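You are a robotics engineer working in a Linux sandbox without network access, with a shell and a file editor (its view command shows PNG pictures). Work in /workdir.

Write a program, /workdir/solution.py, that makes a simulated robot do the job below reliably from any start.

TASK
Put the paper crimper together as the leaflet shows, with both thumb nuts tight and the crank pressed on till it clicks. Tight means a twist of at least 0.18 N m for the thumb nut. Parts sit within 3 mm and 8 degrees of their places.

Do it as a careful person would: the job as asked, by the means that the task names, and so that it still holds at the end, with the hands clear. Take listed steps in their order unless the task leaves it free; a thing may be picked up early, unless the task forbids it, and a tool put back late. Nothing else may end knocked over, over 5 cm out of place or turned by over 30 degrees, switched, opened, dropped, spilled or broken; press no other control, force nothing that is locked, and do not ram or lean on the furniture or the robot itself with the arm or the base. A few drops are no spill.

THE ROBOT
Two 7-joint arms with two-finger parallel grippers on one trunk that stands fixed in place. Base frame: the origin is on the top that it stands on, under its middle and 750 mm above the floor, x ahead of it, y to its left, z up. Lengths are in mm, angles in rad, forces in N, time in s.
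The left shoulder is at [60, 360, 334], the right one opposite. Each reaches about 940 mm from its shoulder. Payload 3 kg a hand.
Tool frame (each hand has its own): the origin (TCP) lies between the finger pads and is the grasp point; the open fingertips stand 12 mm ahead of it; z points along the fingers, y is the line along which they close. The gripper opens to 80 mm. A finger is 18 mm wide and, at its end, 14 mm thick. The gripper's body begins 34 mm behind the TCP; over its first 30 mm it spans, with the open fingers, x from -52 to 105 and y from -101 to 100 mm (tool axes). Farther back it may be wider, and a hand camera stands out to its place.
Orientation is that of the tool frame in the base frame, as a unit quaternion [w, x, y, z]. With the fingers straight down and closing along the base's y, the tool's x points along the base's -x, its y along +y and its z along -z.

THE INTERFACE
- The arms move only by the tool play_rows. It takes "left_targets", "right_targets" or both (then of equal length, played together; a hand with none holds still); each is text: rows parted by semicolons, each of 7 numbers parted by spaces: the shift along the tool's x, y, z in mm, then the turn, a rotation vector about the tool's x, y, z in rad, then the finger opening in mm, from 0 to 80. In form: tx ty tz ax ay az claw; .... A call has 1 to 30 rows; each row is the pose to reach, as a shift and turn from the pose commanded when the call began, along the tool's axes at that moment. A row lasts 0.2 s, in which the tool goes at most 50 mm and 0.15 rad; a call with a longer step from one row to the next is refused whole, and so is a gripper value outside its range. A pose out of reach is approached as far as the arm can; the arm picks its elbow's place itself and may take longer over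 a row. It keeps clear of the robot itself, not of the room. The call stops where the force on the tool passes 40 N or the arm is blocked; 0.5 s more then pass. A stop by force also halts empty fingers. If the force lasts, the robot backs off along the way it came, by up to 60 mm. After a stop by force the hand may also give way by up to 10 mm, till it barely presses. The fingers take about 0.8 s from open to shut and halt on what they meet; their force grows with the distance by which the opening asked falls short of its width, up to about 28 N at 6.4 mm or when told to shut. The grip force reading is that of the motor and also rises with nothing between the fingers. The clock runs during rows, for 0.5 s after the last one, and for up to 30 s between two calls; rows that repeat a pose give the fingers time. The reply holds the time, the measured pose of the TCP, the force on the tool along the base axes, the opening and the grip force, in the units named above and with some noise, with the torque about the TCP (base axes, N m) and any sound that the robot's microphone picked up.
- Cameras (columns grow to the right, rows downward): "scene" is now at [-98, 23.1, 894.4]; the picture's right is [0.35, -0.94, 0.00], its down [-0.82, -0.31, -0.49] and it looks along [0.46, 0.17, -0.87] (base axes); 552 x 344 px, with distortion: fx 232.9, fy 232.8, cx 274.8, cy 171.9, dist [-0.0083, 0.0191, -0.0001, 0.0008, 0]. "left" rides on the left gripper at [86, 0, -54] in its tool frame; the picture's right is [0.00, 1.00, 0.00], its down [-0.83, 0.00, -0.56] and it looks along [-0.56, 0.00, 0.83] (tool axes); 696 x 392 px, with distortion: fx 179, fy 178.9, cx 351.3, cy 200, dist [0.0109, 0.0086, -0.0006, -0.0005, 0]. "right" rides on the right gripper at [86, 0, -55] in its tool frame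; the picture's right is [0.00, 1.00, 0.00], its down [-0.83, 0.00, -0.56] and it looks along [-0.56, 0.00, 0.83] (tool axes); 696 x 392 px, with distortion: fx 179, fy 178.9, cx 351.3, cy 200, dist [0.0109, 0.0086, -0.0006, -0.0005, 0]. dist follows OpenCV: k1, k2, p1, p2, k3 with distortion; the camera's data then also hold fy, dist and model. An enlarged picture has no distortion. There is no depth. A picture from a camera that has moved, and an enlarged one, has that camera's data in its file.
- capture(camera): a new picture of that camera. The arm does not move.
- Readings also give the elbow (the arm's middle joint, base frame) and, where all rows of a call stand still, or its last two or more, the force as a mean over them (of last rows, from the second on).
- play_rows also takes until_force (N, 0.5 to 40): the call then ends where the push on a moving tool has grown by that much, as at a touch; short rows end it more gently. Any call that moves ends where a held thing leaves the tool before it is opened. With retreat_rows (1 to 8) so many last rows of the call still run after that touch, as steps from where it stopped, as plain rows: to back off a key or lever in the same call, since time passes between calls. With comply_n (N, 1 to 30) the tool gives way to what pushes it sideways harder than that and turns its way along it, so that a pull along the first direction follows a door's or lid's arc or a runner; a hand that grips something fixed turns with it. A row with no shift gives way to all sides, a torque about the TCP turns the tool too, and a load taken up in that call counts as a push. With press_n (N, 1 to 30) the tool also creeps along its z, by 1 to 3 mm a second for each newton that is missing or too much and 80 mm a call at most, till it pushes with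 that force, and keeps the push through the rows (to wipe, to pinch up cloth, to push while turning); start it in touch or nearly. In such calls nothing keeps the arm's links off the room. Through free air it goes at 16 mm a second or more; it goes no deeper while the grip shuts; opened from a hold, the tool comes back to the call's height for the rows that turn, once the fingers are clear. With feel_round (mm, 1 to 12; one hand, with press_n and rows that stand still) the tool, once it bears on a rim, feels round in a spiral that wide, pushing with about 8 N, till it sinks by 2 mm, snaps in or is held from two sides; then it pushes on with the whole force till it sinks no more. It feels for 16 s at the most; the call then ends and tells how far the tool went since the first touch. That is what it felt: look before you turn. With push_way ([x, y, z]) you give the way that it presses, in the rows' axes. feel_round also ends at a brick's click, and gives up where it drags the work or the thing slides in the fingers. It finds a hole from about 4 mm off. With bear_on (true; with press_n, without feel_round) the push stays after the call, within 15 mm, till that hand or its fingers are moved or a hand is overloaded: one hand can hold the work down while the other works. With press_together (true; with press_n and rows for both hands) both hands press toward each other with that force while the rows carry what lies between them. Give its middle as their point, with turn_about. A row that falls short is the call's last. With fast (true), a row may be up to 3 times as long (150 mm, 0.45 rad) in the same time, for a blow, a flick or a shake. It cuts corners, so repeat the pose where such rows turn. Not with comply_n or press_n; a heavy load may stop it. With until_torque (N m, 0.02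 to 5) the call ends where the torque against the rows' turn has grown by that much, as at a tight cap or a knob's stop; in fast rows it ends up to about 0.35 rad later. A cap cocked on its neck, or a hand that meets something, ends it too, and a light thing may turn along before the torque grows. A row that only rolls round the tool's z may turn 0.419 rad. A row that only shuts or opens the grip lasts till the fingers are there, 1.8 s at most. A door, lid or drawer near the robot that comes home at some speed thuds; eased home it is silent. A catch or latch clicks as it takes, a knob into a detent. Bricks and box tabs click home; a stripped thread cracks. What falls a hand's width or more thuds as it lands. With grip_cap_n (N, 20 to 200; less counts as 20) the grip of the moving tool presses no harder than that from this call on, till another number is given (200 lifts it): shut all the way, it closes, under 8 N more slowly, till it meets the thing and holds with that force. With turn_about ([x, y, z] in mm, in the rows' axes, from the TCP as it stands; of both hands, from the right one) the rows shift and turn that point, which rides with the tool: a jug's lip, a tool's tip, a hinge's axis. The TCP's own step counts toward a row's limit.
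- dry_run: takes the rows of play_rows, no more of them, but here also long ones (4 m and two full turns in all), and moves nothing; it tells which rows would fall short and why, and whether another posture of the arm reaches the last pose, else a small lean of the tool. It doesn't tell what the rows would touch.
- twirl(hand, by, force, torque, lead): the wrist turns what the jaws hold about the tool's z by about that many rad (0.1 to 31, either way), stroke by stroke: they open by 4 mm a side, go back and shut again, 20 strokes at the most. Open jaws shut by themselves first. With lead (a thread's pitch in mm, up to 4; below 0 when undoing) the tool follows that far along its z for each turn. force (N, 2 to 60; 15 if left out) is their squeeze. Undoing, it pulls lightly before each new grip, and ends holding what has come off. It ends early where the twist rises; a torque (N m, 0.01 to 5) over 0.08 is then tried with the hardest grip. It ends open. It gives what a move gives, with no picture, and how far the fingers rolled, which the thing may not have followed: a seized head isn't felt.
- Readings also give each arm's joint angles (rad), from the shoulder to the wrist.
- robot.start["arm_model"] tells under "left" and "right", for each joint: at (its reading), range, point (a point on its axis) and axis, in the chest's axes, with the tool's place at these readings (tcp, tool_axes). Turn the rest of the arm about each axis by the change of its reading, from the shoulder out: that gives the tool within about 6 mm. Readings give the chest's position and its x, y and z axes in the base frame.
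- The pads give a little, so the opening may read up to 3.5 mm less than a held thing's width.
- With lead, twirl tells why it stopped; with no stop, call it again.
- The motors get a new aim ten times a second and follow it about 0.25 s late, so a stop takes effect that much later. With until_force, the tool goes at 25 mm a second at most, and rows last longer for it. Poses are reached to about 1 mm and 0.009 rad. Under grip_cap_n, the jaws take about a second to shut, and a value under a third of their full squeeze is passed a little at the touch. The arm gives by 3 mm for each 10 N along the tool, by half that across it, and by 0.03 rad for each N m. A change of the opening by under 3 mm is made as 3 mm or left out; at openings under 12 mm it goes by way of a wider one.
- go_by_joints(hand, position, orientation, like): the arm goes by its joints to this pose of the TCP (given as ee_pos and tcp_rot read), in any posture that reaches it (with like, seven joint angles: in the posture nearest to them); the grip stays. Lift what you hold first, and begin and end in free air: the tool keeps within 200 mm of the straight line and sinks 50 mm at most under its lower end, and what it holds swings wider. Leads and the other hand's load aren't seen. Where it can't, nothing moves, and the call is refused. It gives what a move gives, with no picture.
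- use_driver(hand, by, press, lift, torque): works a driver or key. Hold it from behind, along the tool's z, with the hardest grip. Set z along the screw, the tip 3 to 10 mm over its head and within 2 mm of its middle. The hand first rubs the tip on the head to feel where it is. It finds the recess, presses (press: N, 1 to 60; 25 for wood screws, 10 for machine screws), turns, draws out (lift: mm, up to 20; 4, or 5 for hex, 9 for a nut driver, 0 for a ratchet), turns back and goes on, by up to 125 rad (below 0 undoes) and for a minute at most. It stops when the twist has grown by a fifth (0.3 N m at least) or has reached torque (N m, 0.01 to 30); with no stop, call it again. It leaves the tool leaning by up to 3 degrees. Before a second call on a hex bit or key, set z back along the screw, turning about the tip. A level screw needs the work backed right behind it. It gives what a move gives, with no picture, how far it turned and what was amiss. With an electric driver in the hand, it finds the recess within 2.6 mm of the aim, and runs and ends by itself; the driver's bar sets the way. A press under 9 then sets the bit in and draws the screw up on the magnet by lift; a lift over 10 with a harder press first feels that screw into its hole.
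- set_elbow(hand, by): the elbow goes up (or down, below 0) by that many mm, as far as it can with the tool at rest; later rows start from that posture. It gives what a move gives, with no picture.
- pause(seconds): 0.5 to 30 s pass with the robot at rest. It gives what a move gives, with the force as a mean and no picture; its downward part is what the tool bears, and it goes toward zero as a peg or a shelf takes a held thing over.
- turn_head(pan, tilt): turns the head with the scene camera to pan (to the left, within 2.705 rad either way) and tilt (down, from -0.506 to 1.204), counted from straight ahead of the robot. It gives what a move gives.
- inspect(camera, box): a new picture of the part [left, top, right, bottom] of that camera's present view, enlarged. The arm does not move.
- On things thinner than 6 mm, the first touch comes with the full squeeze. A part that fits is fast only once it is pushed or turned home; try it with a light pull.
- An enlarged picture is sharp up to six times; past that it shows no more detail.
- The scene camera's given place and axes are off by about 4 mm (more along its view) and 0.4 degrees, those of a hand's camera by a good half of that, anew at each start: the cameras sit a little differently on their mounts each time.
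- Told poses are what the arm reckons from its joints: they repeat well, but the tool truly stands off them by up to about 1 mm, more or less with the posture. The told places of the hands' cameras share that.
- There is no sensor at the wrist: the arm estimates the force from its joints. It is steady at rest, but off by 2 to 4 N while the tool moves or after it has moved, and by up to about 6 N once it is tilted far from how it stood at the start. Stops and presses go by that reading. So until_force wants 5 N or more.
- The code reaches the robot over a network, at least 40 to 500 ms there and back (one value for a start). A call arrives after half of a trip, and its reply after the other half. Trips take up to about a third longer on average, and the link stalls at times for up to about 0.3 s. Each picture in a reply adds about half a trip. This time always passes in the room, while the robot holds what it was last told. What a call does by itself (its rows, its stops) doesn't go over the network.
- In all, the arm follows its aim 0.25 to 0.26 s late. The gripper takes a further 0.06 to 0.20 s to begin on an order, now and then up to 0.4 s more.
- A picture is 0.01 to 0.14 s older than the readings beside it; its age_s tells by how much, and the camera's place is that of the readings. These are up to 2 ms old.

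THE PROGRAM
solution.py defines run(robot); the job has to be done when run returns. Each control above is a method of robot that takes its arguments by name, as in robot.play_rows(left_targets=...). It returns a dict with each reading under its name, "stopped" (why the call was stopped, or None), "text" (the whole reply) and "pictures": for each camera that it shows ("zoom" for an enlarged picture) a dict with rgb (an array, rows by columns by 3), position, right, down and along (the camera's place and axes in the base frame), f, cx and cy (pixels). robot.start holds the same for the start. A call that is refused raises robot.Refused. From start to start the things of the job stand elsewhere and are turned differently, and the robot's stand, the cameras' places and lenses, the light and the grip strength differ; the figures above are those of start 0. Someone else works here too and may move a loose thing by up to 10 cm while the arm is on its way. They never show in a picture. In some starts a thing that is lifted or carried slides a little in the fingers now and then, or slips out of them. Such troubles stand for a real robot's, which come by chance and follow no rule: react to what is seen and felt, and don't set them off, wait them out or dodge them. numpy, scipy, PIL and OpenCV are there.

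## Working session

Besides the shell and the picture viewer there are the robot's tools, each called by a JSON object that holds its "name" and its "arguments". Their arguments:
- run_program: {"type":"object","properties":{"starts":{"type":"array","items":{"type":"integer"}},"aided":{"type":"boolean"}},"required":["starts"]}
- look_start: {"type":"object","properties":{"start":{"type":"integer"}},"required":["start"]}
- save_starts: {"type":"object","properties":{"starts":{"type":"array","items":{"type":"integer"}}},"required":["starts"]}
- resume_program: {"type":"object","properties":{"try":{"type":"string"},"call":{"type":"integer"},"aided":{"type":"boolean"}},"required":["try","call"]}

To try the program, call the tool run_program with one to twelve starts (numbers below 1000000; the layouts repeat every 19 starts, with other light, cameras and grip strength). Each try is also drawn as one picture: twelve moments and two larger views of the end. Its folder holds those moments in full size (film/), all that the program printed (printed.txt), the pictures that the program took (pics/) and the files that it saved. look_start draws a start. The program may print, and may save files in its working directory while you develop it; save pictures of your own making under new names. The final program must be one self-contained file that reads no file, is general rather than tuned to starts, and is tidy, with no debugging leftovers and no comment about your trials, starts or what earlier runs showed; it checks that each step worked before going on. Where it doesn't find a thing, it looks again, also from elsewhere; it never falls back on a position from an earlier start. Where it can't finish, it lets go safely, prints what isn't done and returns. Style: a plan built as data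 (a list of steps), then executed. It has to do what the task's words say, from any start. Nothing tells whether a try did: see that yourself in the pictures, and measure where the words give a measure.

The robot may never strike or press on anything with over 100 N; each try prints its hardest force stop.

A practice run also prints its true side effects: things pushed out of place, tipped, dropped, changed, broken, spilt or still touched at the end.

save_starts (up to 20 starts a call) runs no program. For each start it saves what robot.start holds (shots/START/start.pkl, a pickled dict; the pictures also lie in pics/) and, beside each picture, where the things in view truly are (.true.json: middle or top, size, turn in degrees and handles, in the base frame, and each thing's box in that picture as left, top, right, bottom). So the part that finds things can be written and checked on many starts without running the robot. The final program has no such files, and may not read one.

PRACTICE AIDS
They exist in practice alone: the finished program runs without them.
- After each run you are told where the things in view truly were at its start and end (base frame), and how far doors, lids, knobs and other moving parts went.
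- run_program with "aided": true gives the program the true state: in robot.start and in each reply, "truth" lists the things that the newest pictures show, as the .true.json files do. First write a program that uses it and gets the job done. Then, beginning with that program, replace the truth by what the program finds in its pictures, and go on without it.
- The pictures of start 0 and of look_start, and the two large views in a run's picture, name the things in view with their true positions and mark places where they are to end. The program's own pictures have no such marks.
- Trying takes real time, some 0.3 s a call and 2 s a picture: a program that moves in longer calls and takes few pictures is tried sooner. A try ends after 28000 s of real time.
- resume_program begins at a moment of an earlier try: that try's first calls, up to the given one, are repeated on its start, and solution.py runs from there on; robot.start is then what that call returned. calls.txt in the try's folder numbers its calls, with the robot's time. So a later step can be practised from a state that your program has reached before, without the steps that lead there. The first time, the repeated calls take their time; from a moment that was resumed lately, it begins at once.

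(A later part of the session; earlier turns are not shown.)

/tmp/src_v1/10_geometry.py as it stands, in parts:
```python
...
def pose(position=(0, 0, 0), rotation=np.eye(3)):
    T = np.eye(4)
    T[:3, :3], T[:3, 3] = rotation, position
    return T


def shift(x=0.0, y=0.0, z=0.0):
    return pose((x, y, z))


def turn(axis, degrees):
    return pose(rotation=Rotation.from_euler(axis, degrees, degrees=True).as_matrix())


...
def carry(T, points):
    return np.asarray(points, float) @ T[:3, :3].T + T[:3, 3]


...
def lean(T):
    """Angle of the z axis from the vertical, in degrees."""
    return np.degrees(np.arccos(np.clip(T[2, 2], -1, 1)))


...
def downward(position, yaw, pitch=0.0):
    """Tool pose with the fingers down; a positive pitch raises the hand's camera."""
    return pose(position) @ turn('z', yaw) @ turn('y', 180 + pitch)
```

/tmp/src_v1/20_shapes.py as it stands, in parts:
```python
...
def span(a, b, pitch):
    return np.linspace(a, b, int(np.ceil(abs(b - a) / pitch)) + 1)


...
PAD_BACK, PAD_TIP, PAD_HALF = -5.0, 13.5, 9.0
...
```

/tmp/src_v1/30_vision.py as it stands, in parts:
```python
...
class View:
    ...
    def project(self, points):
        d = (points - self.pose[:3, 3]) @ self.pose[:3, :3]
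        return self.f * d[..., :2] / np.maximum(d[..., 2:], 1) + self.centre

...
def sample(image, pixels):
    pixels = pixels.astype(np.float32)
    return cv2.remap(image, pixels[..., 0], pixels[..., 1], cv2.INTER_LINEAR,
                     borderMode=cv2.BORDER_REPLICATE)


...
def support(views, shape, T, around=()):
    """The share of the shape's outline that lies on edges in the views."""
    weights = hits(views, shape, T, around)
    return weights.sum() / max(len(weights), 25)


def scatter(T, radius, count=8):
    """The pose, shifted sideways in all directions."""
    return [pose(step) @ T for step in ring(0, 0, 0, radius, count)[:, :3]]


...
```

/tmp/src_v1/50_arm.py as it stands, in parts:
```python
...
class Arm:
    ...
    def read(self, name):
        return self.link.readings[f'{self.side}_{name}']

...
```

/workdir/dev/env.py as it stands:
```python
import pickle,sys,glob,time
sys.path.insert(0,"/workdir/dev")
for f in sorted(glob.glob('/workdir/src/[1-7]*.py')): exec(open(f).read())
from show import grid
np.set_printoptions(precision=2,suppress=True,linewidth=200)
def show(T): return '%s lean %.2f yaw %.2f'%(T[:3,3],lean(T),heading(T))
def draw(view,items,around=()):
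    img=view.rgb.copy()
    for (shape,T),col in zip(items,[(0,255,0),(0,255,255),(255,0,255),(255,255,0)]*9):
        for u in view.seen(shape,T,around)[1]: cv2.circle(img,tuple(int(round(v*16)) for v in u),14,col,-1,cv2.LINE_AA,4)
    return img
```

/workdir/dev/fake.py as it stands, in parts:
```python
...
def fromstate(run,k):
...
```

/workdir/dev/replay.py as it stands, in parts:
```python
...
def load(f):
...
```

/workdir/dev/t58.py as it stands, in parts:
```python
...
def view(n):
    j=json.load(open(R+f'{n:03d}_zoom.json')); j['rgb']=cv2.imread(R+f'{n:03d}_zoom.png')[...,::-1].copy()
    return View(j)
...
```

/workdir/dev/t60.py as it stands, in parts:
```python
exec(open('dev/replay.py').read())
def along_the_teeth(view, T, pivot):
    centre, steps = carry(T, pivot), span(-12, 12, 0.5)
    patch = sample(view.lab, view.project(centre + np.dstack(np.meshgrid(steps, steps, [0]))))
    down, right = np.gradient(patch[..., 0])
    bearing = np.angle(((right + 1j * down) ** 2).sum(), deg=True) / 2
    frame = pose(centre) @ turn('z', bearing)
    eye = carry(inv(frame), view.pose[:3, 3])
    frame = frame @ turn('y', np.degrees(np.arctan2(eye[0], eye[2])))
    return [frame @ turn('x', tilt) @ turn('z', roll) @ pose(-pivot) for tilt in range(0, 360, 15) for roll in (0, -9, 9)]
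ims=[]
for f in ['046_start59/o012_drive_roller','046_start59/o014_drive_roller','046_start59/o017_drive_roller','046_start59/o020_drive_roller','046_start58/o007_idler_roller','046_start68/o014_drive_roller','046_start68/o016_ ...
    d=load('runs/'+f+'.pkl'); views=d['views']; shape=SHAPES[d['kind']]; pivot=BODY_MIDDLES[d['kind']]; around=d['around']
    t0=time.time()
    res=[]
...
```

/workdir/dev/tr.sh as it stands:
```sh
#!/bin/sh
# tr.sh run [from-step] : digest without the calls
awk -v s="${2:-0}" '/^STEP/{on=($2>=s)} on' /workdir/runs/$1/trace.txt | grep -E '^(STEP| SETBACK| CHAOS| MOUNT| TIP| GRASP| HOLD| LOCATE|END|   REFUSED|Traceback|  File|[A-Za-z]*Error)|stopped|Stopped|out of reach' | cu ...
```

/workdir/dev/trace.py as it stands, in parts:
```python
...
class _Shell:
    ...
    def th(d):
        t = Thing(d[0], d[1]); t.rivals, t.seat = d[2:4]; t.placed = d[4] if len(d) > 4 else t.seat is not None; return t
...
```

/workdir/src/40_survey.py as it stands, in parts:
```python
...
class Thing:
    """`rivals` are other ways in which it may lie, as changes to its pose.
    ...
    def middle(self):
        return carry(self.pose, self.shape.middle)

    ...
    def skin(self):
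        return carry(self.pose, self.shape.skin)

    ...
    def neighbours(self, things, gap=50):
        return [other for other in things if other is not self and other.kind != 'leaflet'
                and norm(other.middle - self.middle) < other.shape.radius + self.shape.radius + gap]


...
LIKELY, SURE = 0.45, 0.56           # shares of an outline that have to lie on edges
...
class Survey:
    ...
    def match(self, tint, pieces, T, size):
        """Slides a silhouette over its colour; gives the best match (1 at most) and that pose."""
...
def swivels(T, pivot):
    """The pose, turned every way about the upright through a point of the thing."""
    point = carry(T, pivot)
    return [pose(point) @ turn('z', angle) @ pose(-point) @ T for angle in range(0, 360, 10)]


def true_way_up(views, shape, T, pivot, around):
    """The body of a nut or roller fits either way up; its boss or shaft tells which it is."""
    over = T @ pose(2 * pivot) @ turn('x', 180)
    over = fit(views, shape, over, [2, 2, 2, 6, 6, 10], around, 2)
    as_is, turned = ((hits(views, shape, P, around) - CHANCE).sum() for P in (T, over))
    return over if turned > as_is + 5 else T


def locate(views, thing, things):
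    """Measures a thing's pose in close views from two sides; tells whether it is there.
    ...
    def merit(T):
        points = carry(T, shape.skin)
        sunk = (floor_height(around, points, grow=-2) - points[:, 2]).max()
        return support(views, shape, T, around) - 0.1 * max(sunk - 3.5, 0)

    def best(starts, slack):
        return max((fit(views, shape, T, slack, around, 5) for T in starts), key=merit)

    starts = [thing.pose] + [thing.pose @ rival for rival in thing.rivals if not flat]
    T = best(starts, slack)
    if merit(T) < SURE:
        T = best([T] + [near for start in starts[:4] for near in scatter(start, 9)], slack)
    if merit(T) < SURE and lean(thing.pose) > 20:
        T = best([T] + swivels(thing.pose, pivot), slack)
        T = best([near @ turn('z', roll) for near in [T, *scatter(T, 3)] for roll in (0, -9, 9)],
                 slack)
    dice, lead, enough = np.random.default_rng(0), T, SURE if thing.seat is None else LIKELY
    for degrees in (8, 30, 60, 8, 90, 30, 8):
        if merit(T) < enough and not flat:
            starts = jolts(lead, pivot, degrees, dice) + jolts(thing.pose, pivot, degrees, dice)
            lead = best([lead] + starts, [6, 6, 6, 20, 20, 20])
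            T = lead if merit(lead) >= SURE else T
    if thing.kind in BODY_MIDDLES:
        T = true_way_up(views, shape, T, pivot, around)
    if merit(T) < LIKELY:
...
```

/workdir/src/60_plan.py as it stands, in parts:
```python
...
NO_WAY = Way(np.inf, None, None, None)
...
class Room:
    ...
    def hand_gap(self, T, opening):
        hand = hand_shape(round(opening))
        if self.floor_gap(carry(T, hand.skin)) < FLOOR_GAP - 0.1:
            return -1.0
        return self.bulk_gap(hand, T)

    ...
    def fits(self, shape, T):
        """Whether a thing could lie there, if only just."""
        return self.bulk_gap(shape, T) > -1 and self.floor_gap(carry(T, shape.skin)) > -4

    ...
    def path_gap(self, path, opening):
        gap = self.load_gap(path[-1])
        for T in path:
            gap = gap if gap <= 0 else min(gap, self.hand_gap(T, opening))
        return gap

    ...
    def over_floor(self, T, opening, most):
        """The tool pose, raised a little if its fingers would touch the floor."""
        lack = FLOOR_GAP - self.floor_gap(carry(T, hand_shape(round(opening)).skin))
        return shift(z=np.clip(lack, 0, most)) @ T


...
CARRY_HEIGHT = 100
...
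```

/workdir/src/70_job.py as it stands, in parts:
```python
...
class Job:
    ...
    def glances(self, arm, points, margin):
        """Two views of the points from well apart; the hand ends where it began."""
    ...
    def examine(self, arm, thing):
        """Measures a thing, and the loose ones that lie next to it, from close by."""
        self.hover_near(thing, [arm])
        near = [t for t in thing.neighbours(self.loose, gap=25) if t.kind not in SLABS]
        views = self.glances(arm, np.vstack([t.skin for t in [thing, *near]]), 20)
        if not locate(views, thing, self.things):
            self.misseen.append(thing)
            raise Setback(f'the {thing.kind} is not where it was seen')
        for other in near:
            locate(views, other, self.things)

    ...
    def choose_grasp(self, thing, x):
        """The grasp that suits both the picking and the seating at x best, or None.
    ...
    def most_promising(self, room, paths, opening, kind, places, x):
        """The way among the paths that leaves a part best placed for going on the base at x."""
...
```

View /tmp/m.png

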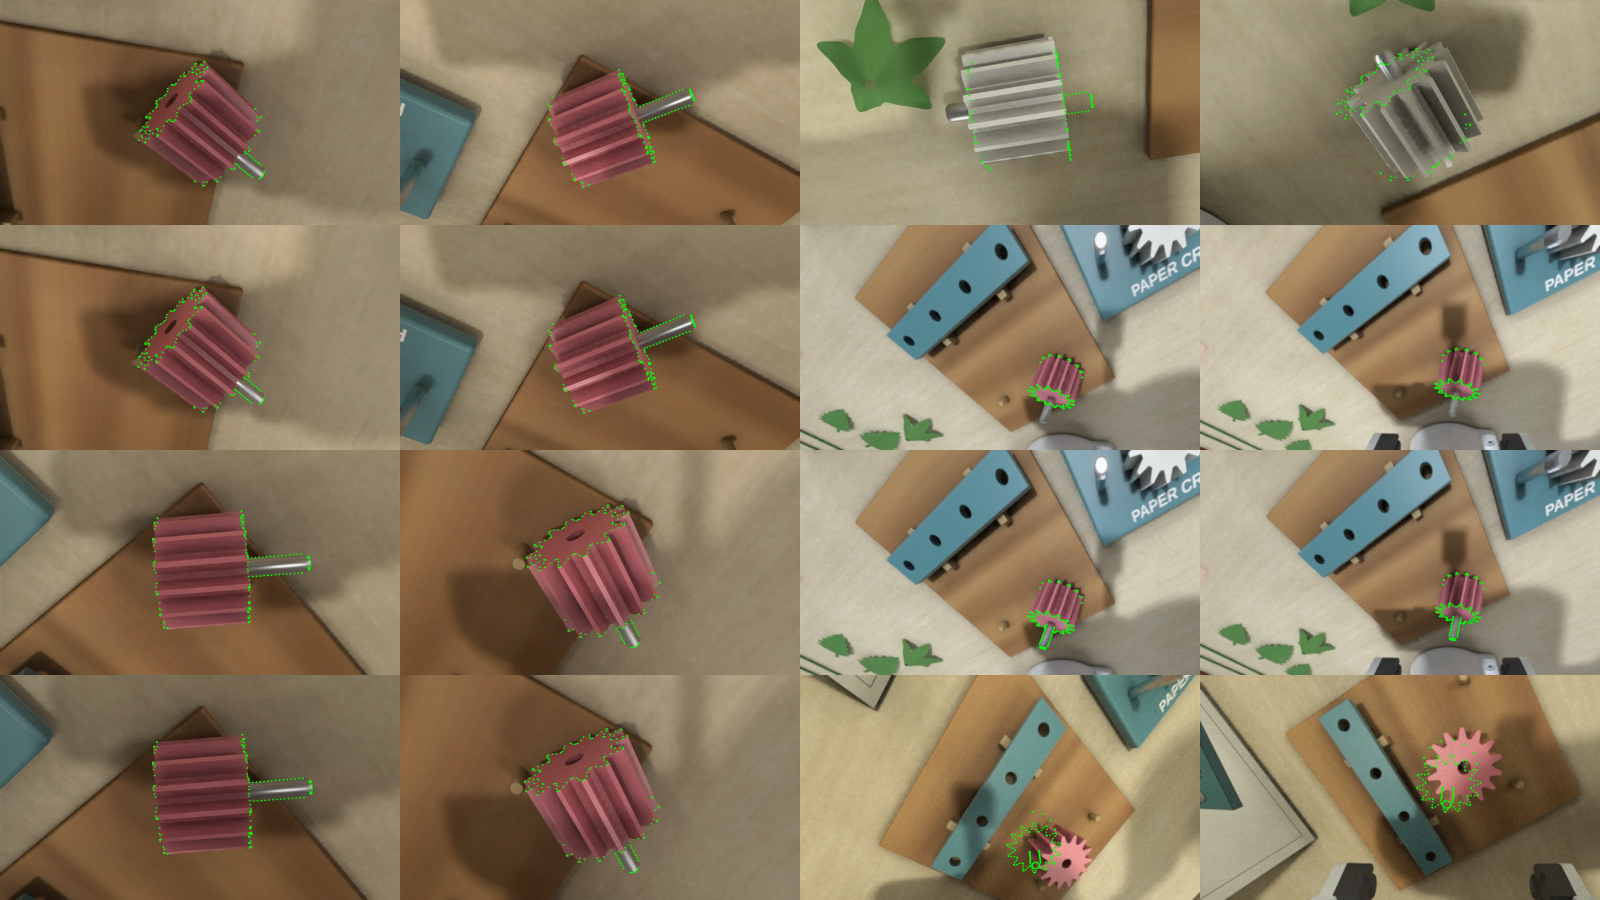

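```bash
cd /workdir && cp -r src /tmp/src_v2 && python3 - <<'E'
p='src/40_survey.py'; s=open(p).read()
s=s.replace('''def true_way_up(''','''def along_the_teeth(view, T, pivot):
    """The pose of a roller, tilted every way in which its axis runs as its teeth do in a view."""
    centre, steps = carry(T, pivot), span(-12, 12, 0.5)
    patch = sample(view.lab, view.project(centre + np.dstack(np.meshgrid(steps, steps, [0]))))
    by_y, by_x = np.gradient(patch[..., 0])
    across = pose(centre) @ turn('z', np.angle(((by_x + 1j * by_y) ** 2).sum(), deg=True) / 2)
    eye = carry(inv(across), view.pose[:3, 3])
    across = across @ turn('y', np.degrees(np.arctan2(eye[0], eye[2])))
    return [across @ turn('x', tilt) @ turn('z', roll) @ pose(-pivot)
            for tilt in range(0, 360, 15) for roll in (0, -9, 9)]


def true_way_up(''')
s=s.replace('''    if merit(T) < SURE and lean(thing.pose) > 20:
        T = best([T] + swivels(thing.pose, pivot), slack)
        T = best([near @ turn('z', roll) for near in [T, *scatter(T, 3)] for roll in (0, -9, 9)],
                 slack)
''','''    if merit(T) < SURE and thing.seat is None and not flat:
        starts = swivels(thing.pose, pivot)
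        if 'roller' in thing.kind:
            starts += along_the_teeth(views[-1], thing.pose, pivot)
        T = best([T] + starts, slack)
        T = best([near @ turn('z', roll) for near in [T, *scatter(T, 3), *scatter(T, 8)]
                  for roll in (0, -9, 9)], slack)
''')
open(p,'w').write(s)
E
cat > dev/t61.py <<'E'
exec(open('dev/replay.py').read())
ims=[]
for f in ['046_start59/o012_drive_roller','046_start59/o014_drive_roller','046_start59/o017_drive_roller','046_start59/o020_drive_roller','046_start58/o007_idler_roller','046_start68/o014_drive_roller','046_start68/o016_drive_roller','040_start13/o030_drive_roller','046_start61/o080_crank']:
    d=load('runs/'+f+'.pkl'); views=d['views']; th=Thing(d['kind'],d['before']); th.rivals=d['rivals']
    t0=time.time(); ok=locate(views,th,d['around'])
    print(f,ok,'%.2f'%support(views,*th,d['around']),th.middle,'%.0f'%lean(th.pose),'%.1f'%(time.time()-t0),flush=True)
E
python3 dev/t61.py; cat dev/t52.py
```

```text
046_start59/o012_drive_roller True 0.60 [222.6  185.95  28.59] 90 4.5
046_start59/o014_drive_roller True 0.65 [222.38 185.8   29.25] 90 4.5
046_start59/o017_drive_roller True 0.58 [222.42 185.71  28.78] 90 4.7
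046_start59/o020_drive_roller True 0.60 [222.34 185.76  28.89] 90 4.6
046_start58/o007_idler_roller False 0.19 [262.05 398.76  22.25] 148 11.2
046_start68/o014_drive_roller True 0.50 [201.6  265.16  46.05] 33 12.5
046_start68/o016_drive_roller False 0.17 [205.34 270.92  27.49] 122 13.4
040_start13/o030_drive_roller False 0.08 [258.92 205.81  37.75] 4 12.2
046_start61/o080_crank False 0.13 [  86.14 -223.91   23.75] 3 10.7
exec(open('/workdir/dev/replay.py').read())
ims=[]
for f in ('040_start13/o022_drive_roller','040_start13/o024_drive_roller','040_start13/o026_drive_roller','032_start26/o014_drive_roller','032_start26/o016_drive_roller','032_start26/o018_drive_roller','037_start15/o007_idler_roller'):
    g=glob.glob('/workdir/runs/'+f.split('_drive')[0].split('_idler')[0]+'_*.pkl')[0]
    d=load(g); t=Thing(d['kind'],d['before']); t.rivals=d['rivals']; t0=time.time()
    ok=locate(d['views'],t,d['around']); a=t.neighbours(d['around'])
    T2=fit(d['views'],t.shape,t.pose@shift(z=36)@turn('x',180),[2,2,2,6,6,10],a,2)
    print(f,d['kind'],ok,carry(t.pose,[0,0,18]),t.pose[:3,2],'sup %.2f'%support(d['views'],*t,a),'flip %.2f'%support(d['views'],t.shape,T2,a),'hits',[round((hits(d['views'],t.shape,P,a)-CHANCE).sum(),1) for P in (t.pose,T2)],len(d['rivals']),'%.1fs'%(time.time()-t0))
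    ims.append(np.hstack([cv2.resize(draw(v,[tuple(t)],a),(696,392)) for v in (d['views']*2)[:2]]))
cv2.imwrite('dev/out.jpg',cv2.resize(np.vstack(ims[:4]),None,fx=.85,fy=.85)[:,:,::-1])
```

```bash
cd /workdir && python3 - <<'E'
p='src/40_survey.py'; s=open(p).read()
s=s.replace('''        if 'roller' in thing.kind:
            starts += along_the_teeth(views[-1], thing.pose, pivot)
''','''        for near in scatter(thing.pose, 5, 5) if 'roller' in thing.kind else ():
            starts += along_the_teeth(views[-1], near, pivot)
''')
open(p,'w').write(s)
E
python3 dev/t61.py & python3 dev/t52.py; wait
```

```text
046_start59/o012_drive_roller True 0.59 [222.6  185.87  28.71] 90 11.3
046_start59/o014_drive_roller True 0.66 [222.38 185.83  29.23] 90 11.3
046_start59/o017_drive_roller True 0.58 [222.42 185.72  28.74] 90 10.6
046_start59/o020_drive_roller True 0.60 [222.36 185.73  28.94] 90 20.5
040_start13/o022_drive_roller drive roller True [343.06 -50.94  23.67] [-0.03 -1.    0.  ] sup 0.66 flip 0.54 hits [np.float64(108.2), np.float64(72.7)] 18 12.3s
040_start13/o024_drive_roller drive roller True [342.91 -51.55  22.67] [-0.03 -1.    0.01] sup 0.69 flip 0.57 hits [np.float64(124.5), np.float64(86.0)] 18 12.2s
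040_start13/o026_drive_roller drive roller True [ 319.85 -247.9    29.5 ] [ 0.04  1.   -0.01] sup 0.59 flip 0.51 hits [np.float64(93.2), np.float64(61.3)] 0 9.8s
032_start26/o014_drive_roller drive roller True [403.15 452.39  23.3 ] [-0.53  0.85 -0.  ] sup 0.67 flip 0.52 hits [np.float64(105.3), np.float64(56.2)] 18 7.4s
032_start26/o016_drive_roller drive roller True [402.97 452.47  23.32] [-0.53  0.85 -0.  ] sup 0.68 flip 0.53 hits [np.float64(107.5), np.float64(59.1)] 18 7.8s
032_start26/o018_drive_roller drive roller True [403.23 452.57  23.3 ] [-0.53  0.85 -0.01] sup 0.74 flip 0.64 hits [np.float64(141.8), np.float64(97.7)] 18 7.4s
037_start15/o007_idler_roller idler roller True [362.41  52.17  26.09] [0.47 0.02 0.88] sup 0.77 flip 0.72 hits [np.float64(140.1), np.float64(108.9)] 18 1.1s
046_start58/o007_idler_roller True 0.59 [270.5  401.49  23.26] 90 9.1
046_start68/o014_drive_roller True 0.50 [201.59 265.2   45.96] 33 18.4
046_start68/o016_drive_roller False 0.17 [205.34 270.92  27.49] 122 17.8
040_start13/o030_drive_roller False 0.08 [258.92 205.81  37.75] 4 16.3
046_start61/o080_crank False 0.13 [  86.14 -223.91   23.75] 3 10.0
```

```bash
cd /workdir && python3 - <<'E'
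p='src/40_survey.py'; s=open(p).read()
s=s.replace('''    if merit(T) < SURE and thing.seat is None and not flat:
''','''    if merit(T) < SURE and not flat and (thing.seat is None or lean(thing.pose) > 20):
''')
open(p,'w').write(s)
p='src/70_job.py'; s=open(p).read()
s=s.replace('''        if not locate(views, thing, self.things):
            self.misseen.append(thing)
''','''        if not (locate(views, thing, self.things)
                or near and locate(self.glances(arm, thing.skin, 20), thing, self.things)):
            self.misseen.append(thing)
''')
open(p,'w').write(s)
E
cat > dev/t62.py <<'E'
exec(open('dev/replay.py').read())
import re
part=int(sys.argv[1]); cases=[]
for tr in sorted(glob.glob('runs/04[01246]_start*/trace.txt')):
    for l in open(tr):
        m=re.match(r' LOCATE (\S+) (True|False) .* sup (\S+) .*',l)
        if m and 'base' not in l and float(m[3])<0.58 and 'board' not in m[1]: cases.append((tr[:-9]+m[1]+'.pkl',m[2],float(m[3]),l.split('TRUE')[-1].strip()))
print(len(cases))
for f,was,sup,true in cases[part::2]:
    d=load(f); views=d['views']; th=Thing(d['kind'],d['before']); th.rivals=d['rivals']
    t0=time.time(); ok=locate(views,th,d['around']); dm=norm(th.middle-carry(d['after'],th.shape.middle)); dl=abs(lean(th.pose)-lean(d['after']))
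    flag=str(ok)!=was or dm>1 or dl>3
    print('!!' if flag else '  ',f[5:-4],was,ok,'%.2f %.2f'%(sup,support(views,*th,th.neighbours(d['around']))),'d %.1f'%dm,th.middle.round(0),'%.0f'%lean(th.pose),'TRUE',true,'%.1f'%(time.time()-t0),flush=True)
E
export OMP_NUM_THREADS=1; (timeout 560 python3 dev/t62.py 0 > /tmp/a0.txt &  timeout 560 python3 dev/t62.py 1 > /tmp/a1.txt; wait); head -1 /tmp/a0.txt; wc -l /tmp/a?.txt; grep -h '!!' /tmp/a?.txt
```

```text
53
  28 /tmp/a0.txt
  27 /tmp/a1.txt
  18 /tmp/a2.txt
  73 total
!! 041_start9/o047_crank True True 0.54 0.53 d 1.0 [ 297. -180.   14.] 92 TRUE [297.0, -181.0, 15.0] yaw -135.0 tilt 90  11.0s 12.0
!! 046_start58/o059_thumb_nut True True 0.54 0.49 d 1.5 [ 252. -179.   18.] 82 TRUE [251.0, -179.0, 19.0] yaw 144.0 tilt 90  9.6s 9.9
!! 046_start59/o012_drive_roller False True 0.13 0.59 d 18.9 [223. 186.  29.] 90 TRUE [223.0, 186.0, 30.0] yaw -125.0 tilt 90  13.0s 11.1
!! 046_start59/o017_drive_roller False True 0.17 0.58 d 19.1 [222. 186.  29.] 90 TRUE [223.0, 186.0, 30.0] yaw -125.0 tilt 90  11.2s 11.2
!! 046_start68/o014_drive_roller False True 0.17 0.50 d 19.7 [202. 265.  46.] 33 TRUE [200.0, 264.0, 45.0] yaw -96.0 tilt 34  12.1s 19.9
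!! 040_start13/o026_drive_roller True True 0.51 0.59 d 27.3 [ 320. -234.   29.] 91 TRUE [320.0, -234.0, 30.0] yaw -2.0 tilt 90  10.0s 9.5
!! 046_start58/o007_idler_roller False True 0.19 0.59 d 8.9 [271. 401.  23.] 90 TRUE [269.0, 401.0, 24.0] yaw 180.0 tilt 90  10.2s 9.1
!! 046_start59/o014_drive_roller False True 0.14 0.66 d 19.1 [222. 186.  29.] 90 TRUE [223.0, 186.0, 30.0] yaw -125.0 tilt 90  13.2s 10.8
!! 046_start59/o020_drive_roller False True 0.17 0.60 d 19.4 [222. 186.  29.] 90 TRUE [223.0, 186.0, 30.0] yaw -125.0 tilt 90  11.2s 20.7
```

```bash
cd /workdir && sh dev/tr.sh 046_start73 7 200 | head -30; grep -A12 "STOCK" runs/046_start73/trace.txt | tail -13 | cut -c1-170; sh dev/tr.sh 041_start0 7 200 | head -14;  grep -A12 "STOCK" runs/041_start0/trace.txt | tail -13 | cut -c1-170; cat dev/t58.py
```

```text
STEP 7 bridge over the posts and shafts call 205 t 310.9
 GRASP bridge ('right', 'grip', [0], 'w', 28, 'cant', 0, 'cost 1.4', 'direct', True, '[309.43 294.89  32.95]', '[ 0.  0. -1.]') 0.5s
 LOCATE o031_bridge True [310.61 294.88  17.95] lean 0.0 yaw 89.6 moved [ 1.18 -0.01 -0.5 ] sup 0.65 mid [310.6 294.9  22. ] TRUE [310.0, 295.0, 22.0] yaw -90.0 tilt 0  0.1s
 GRASP bridge ('right', 'grip', [0], 'w', 28, 'cant', 0, 'cost 1.4', 'direct', True, '[310.61 294.88  32.45]', '[ 0.  0. -1.]') 0.5s
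 CHAOS slip bridge [314.62 291.59 101.66] lean 2.1 yaw 89.6
 SETBACK the bridge is no longer in the hand
 GRASP bridge ('right', 'grip', [0], 'w', 28, 'cant', 0, 'cost 1.9', 'direct', True, '[314.38 293.26  32.34]', '[ 0.02  0.01 -1.  ]') 0.5s
 LOCATE o033_bridge True [315.51 291.48  18.  ] lean 0.0 yaw 92.3 moved [ 0.82 -1.96  0.16] sup 0.65 mid [315.5 291.5  22. ] TRUE [315.0, 292.0, 22.0] yaw -87.0 tilt 0  0.4s
 GRASP bridge ('right', 'grip', [0], 'w', 28, 'cant', 0, 'cost 1.4', 'direct', True, '[315.51 291.48  32.5 ]', '[ 0. -0. -1.]') 0.4s
 LOCATE o034_base True [310.23  96.15   0.07] lean 0.0 yaw 83.6 moved [-0.11  0.19  0.07] sup 0.72 mid [310.2  96.2  37.9] TRUE [309.0, 96.0, 38.0] yaw 84.0 tilt 0  0.2s
 HOLD o035_held shift [ 0.32 -0.6  -0.58] turn [-0.06 -0.35 -0.22] sup 0.74 [311.    95.3  100.78] lean 0.4 yaw 83.6 mid [311.   95.3 104.8] TRUE [310.0, 96.0, 104.0] yaw -96.0 tilt 0
   264 t390 play right_t=9 rows ..-0.06 -0.02 10 0 0 0 0 until_f=10 -> r [309.6, 96.7, 88.0] F [-1.8, -2.1, 0.8] Tz 0.15 w 27.4 ["stopped in row 9 (right hand): the force on the tool changed by as muc
   265 t394 play right_t=2 rows ..0 0 0 0 0 0 0 press_n=9 push_wa=[-0.0, -0.0, 1.0] feel_ro=2.5 -> r [309.6, 96.2, 76.2] F [-0.5, 1.7, -0.1] Tz 0.1 w 27.4 ['the right tool went since the first touch: 
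   266 t395 play right_t=4 rows ..-0.05 -0.02 9.01 0 -0 0.01 0 until_f=10 -> r [309.7, 96.2, 75.4] F [-0.6, -0.6, -2.1] Tz 0.02 w 27.4 ["stopped in row 3 (right hand): the force on the tool changed by
 LOCATE o036_base True [310.13  95.94   0.11] lean 0.0 yaw 83.6 moved [-0.1  -0.22  0.11] sup 0.72 mid [310.1  95.9  37.9] TRUE [309.0, 96.0, 38.0] yaw 84.0 tilt 0  0.2s
 LOCATE o037_bridge True [309.91  95.49  59.71] lean 3.4 yaw 83.0 moved [-0.22 -0.44  5.1 ] sup 0.59 mid [309.9  95.3  63.7] TRUE [309.0, 96.0, 63.0] yaw -97.0 tilt 4 onbase [-0.47  0.17 59.6 ] lean 3
 GRASP bridge ('right', 'grip', [0], 'w', 28, 'cant', 0, 'cost 1.5', 'direct', True, '[309.97  94.64  74.19]', '[-0.    0.06 -1.  ]') 0.4s
 LOCATE o038_bridge True [309.51  95.64  60.02] lean 4.3 yaw 83.2 moved [-0.39  0.15  0.3 ] sup 0.65 mid [309.6  95.4  64. ] TRUE [309.0, 96.0, 63.0] yaw -97.0 tilt 4 onbase [-0.36  0.58 59.91] lean 4
 GRASP bridge ('right', 'grip', [0], 'w', 28, 'cant', 0, 'cost 1.6', 'direct', True, '[309.81  94.59  74.48]', '[-0.02  0.07 -1.  ]') 0.5s
 CHAOS slip bridge [313.08  91.4   88.17] lean 5.1 yaw 82.7
 SETBACK the bridge is no longer in the hand
 GRASP bridge None 0.0s
 LOCATE o040_bridge True [376.17  87.85  -0.12] lean 0.0 yaw 90.0 moved [ 0.06  0.35 -0.31] sup 0.67 mid [376.2  87.9   3.9] TRUE [376.0, 88.0, 4.0] yaw -90.0 tilt 180  0.5s
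 GRASP bridge None 0.0s
 SETBACK no grasp reaches the bridge
 GRASP bridge None 0.0s
 LOCATE o042_bridge True [376.13  87.91  -0.07] lean 0.0 yaw 90.1 moved [ 0.02  0.41 -0.26] sup 0.67 mid [376.1  87.9   3.9] TRUE [376.0, 88.0, 4.0] yaw -90.0 tilt 180  0.6s
 GRASP bridge None 0.0s
 SETBACK no grasp reaches the bridge
 GRASP bridge None 0.0s
 STOCK o049_survey missing []
      base [310.35  96.    -0.69] lean 0.1 yaw 84.0 mid [310.3  96.   37.1] TRUE [309.0, 96.0, 38.0] yaw 84.0 tilt 0
      leaflet [397.53 101.97   1.83] lean 63.0 yaw -91.7 
      fittings board [ 263.87 -109.53    0.09] lean 0.3 yaw -89.3 
      roller board [264.13 296.2    0.05] lean 0.2 yaw -89.9 
      bridge [376.12  87.51   0.19] lean 0.8 yaw 90.1 mid [376.1  87.6   4.2] TRUE [376.0, 88.0, 4.0] yaw -90.0 tilt 180
      crank [ 276.58 -124.88   15.05] lean 90.1 yaw 124.2 mid [286.8 -97.3  15. ] TRUE [287.0, -95.0, 15.0] yaw 123.0 tilt 90
      thumb nut [ 321.76 -201.88    4.33] lean 35.0 yaw -89.5 mid [ 322.  -205.9   10.1] TRUE [321.0, -204.0, 10.0] yaw -54.0 tilt 35
      thumb nut [ 273.06 -202.21    4.4 ] lean 36.2 yaw -89.5 mid [ 273.3 -206.4   10.1] TRUE [273.0, -204.0, 10.0] yaw 61.0 tilt 36
      idler roller [308.08  74.84  16.06] lean 0.1 yaw -18.8 mid [308.   74.9  40.2] TRUE [307.0, 75.0, 41.0] yaw -121.0 tilt 0
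      drive roller [312.56 117.2   15.9 ] lean 0.1 yaw 147.6 mid [312.5 117.2  47.5] TRUE [311.0, 117.0, 49.0] yaw 45.0 tilt 0
      sleeve [303.48  31.38  14.89] lean 0.1 yaw 98.1 mid [303.4  31.4  34.4] TRUE [303.0, 33.0, 36.0] yaw 29.0 tilt 0
      sleeve [317.15 160.66  14.54] lean 0.1 yaw 69.0 mid [317.1 160.7  34. ] TRUE [316.0, 159.0, 36.0] yaw -129.0 tilt 0
STEP 7 bridge over the posts and shafts call 261 t 380.9
 GRASP bridge ('right', 'grip', [0], 'w', 28, 'cant', 0, 'cost 1.9', 'direct', True, '[310.08 293.13  33.  ]', '[ 0.  0. -1.]') 0.5s
 LOCATE o033_bridge True [309.69 294.33  17.17] lean 0.0 yaw 89.9 moved [-0.39  1.2  -1.33] sup 0.65 mid [309.7 294.3  21.2] TRUE [310.0, 295.0, 22.0] yaw -90.0 tilt 0  0.1s
 GRASP bridge ('right', 'grip', [0], 'w', 28, 'cant', 0, 'cost 1.4', 'direct', True, '[309.69 294.33  31.67]', '[ 0.  0. -1.]') 0.4s
   282 t418 play right_t=3 rows ..-0 -0 -61.93 0 -0 0 0 -> r [309.7, 294.3, 105.9] F [0.3, -0.4, -0.3] Tz 0.03 w 0.0 ['stopped in row 3 (right hand): the held thing left the tool; the commanded pose i
 SETBACK the bridge is no longer in the hand
 GRASP bridge ('right', 'grip', [0], 'w', 28, 'cant', 0, 'cost 1.9', 'direct', True, '[310.52 293.43  32.37]', '[ 0.01  0.   -1.  ]') 0.6s
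 LOCATE o035_bridge True [309.06 293.86  17.2 ] lean 0.0 yaw 79.3 moved [-1.67  0.38 -0.67] sup 0.65 mid [309.1 293.9  21.2] TRUE [310.0, 294.0, 22.0] yaw -101.0 tilt 0  0.4s
 GRASP bridge ('right', 'grip', [0], 'w', 28, 'cant', 0, 'cost 1.4', 'direct', True, '[309.06 293.86  31.7 ]', '[ 0.  0. -1.]') 0.4s
 LOCATE o036_base True [253.44  83.49   0.02] lean 0.0 yaw -89.5 moved [0.07 0.7  0.02] sup 0.70 mid [253.4  83.5  37.8] TRUE [254.0, 84.0, 38.0] yaw -89.0 tilt 0  0.2s
 CHAOS hold
 SETBACK fault: hold
   321 t475 play right_t=14 rows ..-43.21 -183.4 -92.87 -0.35 -0.56 1.37 0 -> r [411.2, 5.8, 266.7] F [-0.7, 0.4, -3.0] Tz -0.05 w 0.0 ['heard: thud', 'stopped in row 10 (right hand): the held thing l
 SETBACK the bridge is no longer in the hand
 STOCK o047_survey missing []
      base [253.37  82.78  -0.69] lean 0.3 yaw -89.9 mid [253.4  82.6  37.1] TRUE [254.0, 84.0, 38.0] yaw -89.0 tilt 0
      leaflet [401.03  98.68   1.84] lean 63.0 yaw -90.7 mid [470.3  97.9 133.2] TRUE [496.0, 100.0, 133.0] yaw -90.0 tilt 0
      fittings board [ 262.3  -115.35   -0.09] lean 0.3 yaw -90.4 mid [ 262.4 -115.4   11.9] TRUE [265.0, -115.0, 12.0] yaw -90.0 tilt 0
      roller board [265.89 293.03   0.01] lean 0.2 yaw -90.5 mid [265.9 293.   11. ] TRUE [265.0, 295.0, 11.0] yaw -90.0 tilt 0
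      bridge [357.68  71.    -0.08] lean 0.5 yaw 68.2 mid [357.7  71.    3.9] TRUE [359.0, 72.0, 4.0] yaw 69.0 tilt 0
      crank [301.61 -85.49  16.41] lean 93.9 yaw -111.2 mid [273.1 -92.8  14.9] TRUE [275.0, -92.0, 15.0] yaw -111.0 tilt 90
      thumb nut [ 280.03 -193.55    9.77] lean 26.0 yaw 176.8 mid [ 277.2 -192.4   16.1] TRUE [281.0, -192.0, 13.0] yaw 120.0 tilt 0
      thumb nut [325.97 -41.81   9.54] lean 24.6 yaw 0.3 mid [328.9 -41.7  16. ] TRUE [332.0, -41.0, 13.0] yaw 94.0 tilt 0
      idler roller [253.34 103.98  16.19] lean 0.3 yaw 38.4 mid [253.4 103.8  40.3] TRUE [253.0, 105.0, 41.0] yaw 13.0 tilt 0
      drive roller [253.43  61.38  15.9 ] lean 0.3 yaw 0.4 mid [253.5  61.2  47.5] TRUE [254.0, 63.0, 49.0] yaw -76.0 tilt 0
      sleeve [253.25 147.68  15.43] lean 0.3 yaw 74.9 mid [253.3 147.6  34.9] TRUE [253.0, 148.0, 36.0] yaw -145.0 tilt 0
      sleeve [253.52  17.69  14.73] lean 0.3 yaw -105.8 mid [253.5  17.6  34.2] TRUE [254.0, 20.0, 36.0] yaw -150.0 tilt 0
exec(open('dev/fake.py').read())
import json,os
job=fromstate('044_start103',7)
for t in job.mounted: t.placed=True
R='runs/042_start103/pics/'
def view(n):
    j=json.load(open(R+f'{n:03d}_zoom.json')); j['rgb']=cv2.imread(R+f'{n:03d}_zoom.png')[...,::-1].copy()
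    return View(j)
ns=sorted(int(os.path.basename(f).split('_')[0]) for f in glob.glob(R+'*_zoom.json'))
sc=[n for n in ns if json.load(open(R+f'{n:03d}_zoom.json'))['position'][2]>600]
groups=[sc[i:i+6] for i in range(0,len(sc),6)]; print(groups)
close=pickle.load(open('dev/bridge103.pkl','rb'))
for g,cl in zip(groups,[(220,222),(252,254),(270,272),(289,291),(308,310),(327,329)]):
    former=job.assembly() if g is not groups[0] else None; keep=job.base,job.mounted
    job.base=None; job.loose=[]
    if former is None: job.mounted=[]
    job.take_stock([view(n) for n in g],former)
    if former is None: job.base,job.mounted=keep; job.loose=[t for t in job.loose if t.kind not in('idler roller','drive roller','sleeve')]
    for t in job.loose:
        if t.kind in('leaflet','bridge','roller board'): print(t.kind,show(t.pose))
    br=next(t for t in job.loose if t.kind=='bridge')
    gr=job.choose_grasp(br,0.0); print('before',gr and (gr.arm.side,gr.cost,gr.grip.cant,gr.direct))
    vs=[view(n) for n in cl]; print(locate(vs,br,job.things),show(br.pose),support(vs,*br))
    gr=job.choose_grasp(br,0.0); print('after',gr and (gr.arm.side,gr.cost,gr.grip.cant,gr.direct)); print()
```

View /workdir/runs/046_start73/film.png

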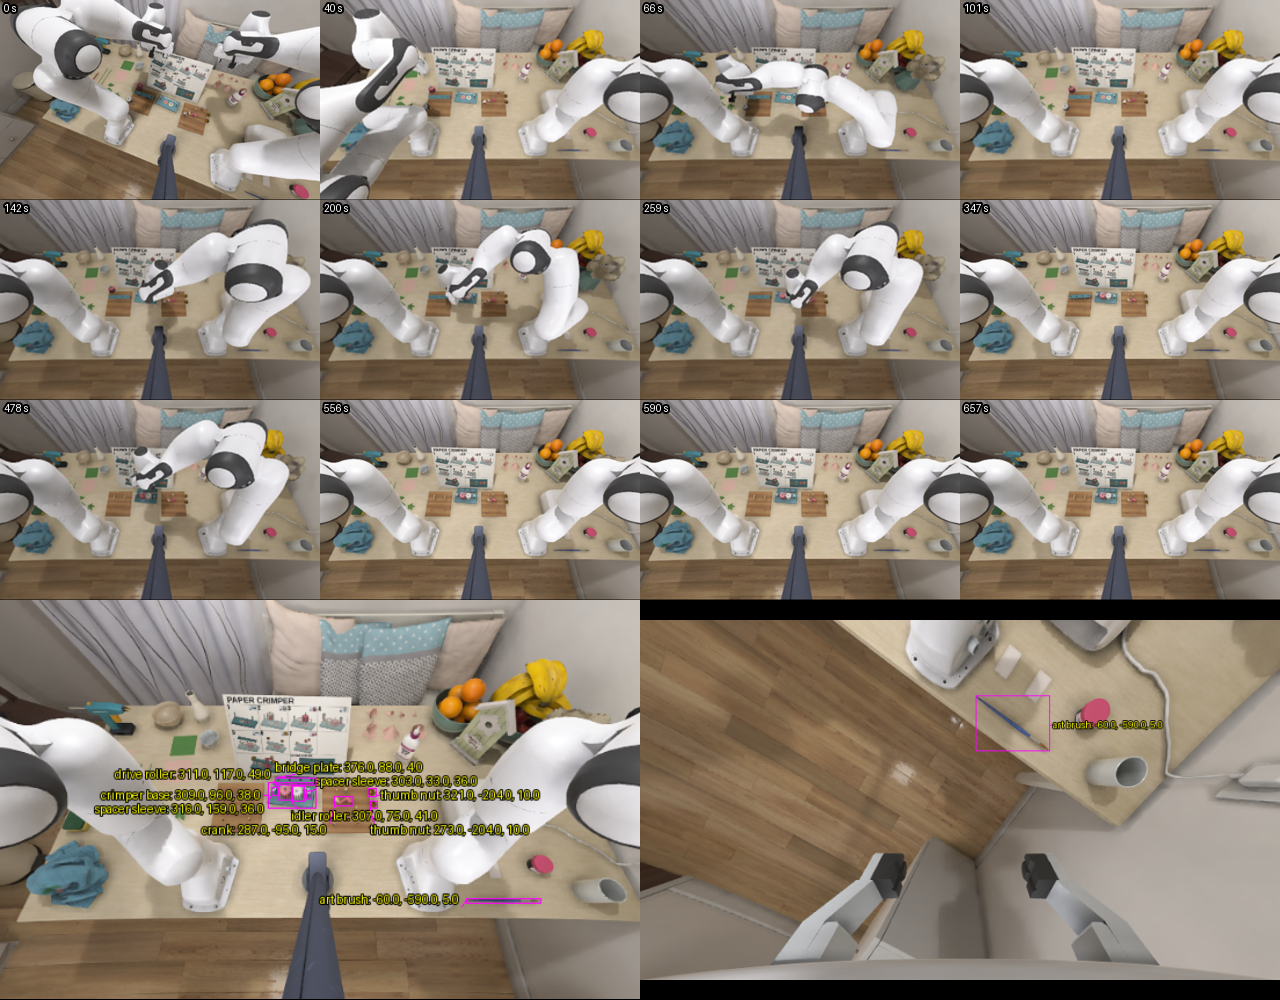

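```bash
cd /workdir && cat > dev/t63.py <<'E'
exec(open('dev/fake.py').read())
def shoves(room, thing):
    tip = [*thing.middle[:2], (thing.skin[:, 2].min() + thing.middle[2]) / 2 + 3]
    for bearing, yaw, pitch in product(range(0, 360, 30), range(0, 360, 45), (0, -25, 25, 35, 45)):
        along = carry(turn('z', bearing), [1, 0, 0])
        at = room.over_floor(downward(tip, bearing + yaw, pitch) @ shift(z=-PAD_TIP), 0, 10)
        starts = (pose(-back * along) @ at for back in span(22, thing.shape.radius + 30, 5))
        start = next((T for T in starts if room.hand_gap(T, 0) > 1.5), None)
        for length in (20, 50, 90) if start is not None else ():
            stroke = [pose(share * (length + 4) * along) @ start for share in (1, 0.5, 0)]
            yield (stroke + [shift(z=35) @ start, shift(z=CARRY_HEIGHT) @ start],
                   [pose(way * along) @ thing.pose for way in span(10, length, 10)])
for run,bp,basep in (('046_start73',shift(376.1,87.9,0)@turn('z',90),None),('041_start0',shift(358,71,0)@turn('z',68.5),None)):
    job=fromstate(run,7)
    for t in job.mounted: t.placed=True
    br=next(t for t in job.loose if t.kind=='bridge'); br.pose=bp
    print(run,job.choose_grasp(br,0.0))
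    for arm in job.arms.values():
        room=job.room(arm,but=br); t0=time.time()
        free=[(p,pl[-1]) for p,pl in shoves(job.room(arm),br) if all(room.fits(br.shape,T) for T in pl)]
        ok=[(p,T) for p,T in free if room.path_gap(np.array(p),0)>0.7]
        print(arm.side,len(free),len(ok),sorted({tuple((T-bp)[:2,3].round()) for p,T in ok}),time.time()-t0)
        if ok:
            paths,places=zip(*ok); job.loose.remove(br)
            way=job.most_promising(room,paths,0,'bridge',places,0.0); 
            if way is not NO_WAY:
                g=job.choose_grasp(Thing('bridge',places[way.index]),0.0); print(way.cost,show(places[way.index]),g and (g.cost,g.direct))
            job.loose.append(br)
E
python3 dev/t63.py
```

```text
046_start73 None
left 0 0 [] 10.524335145950317
right 0 0 [] 10.124216318130493
041_start0 None
left 3 0 [] 13.018479347229004
right 3 0 [] 13.373761892318726
```

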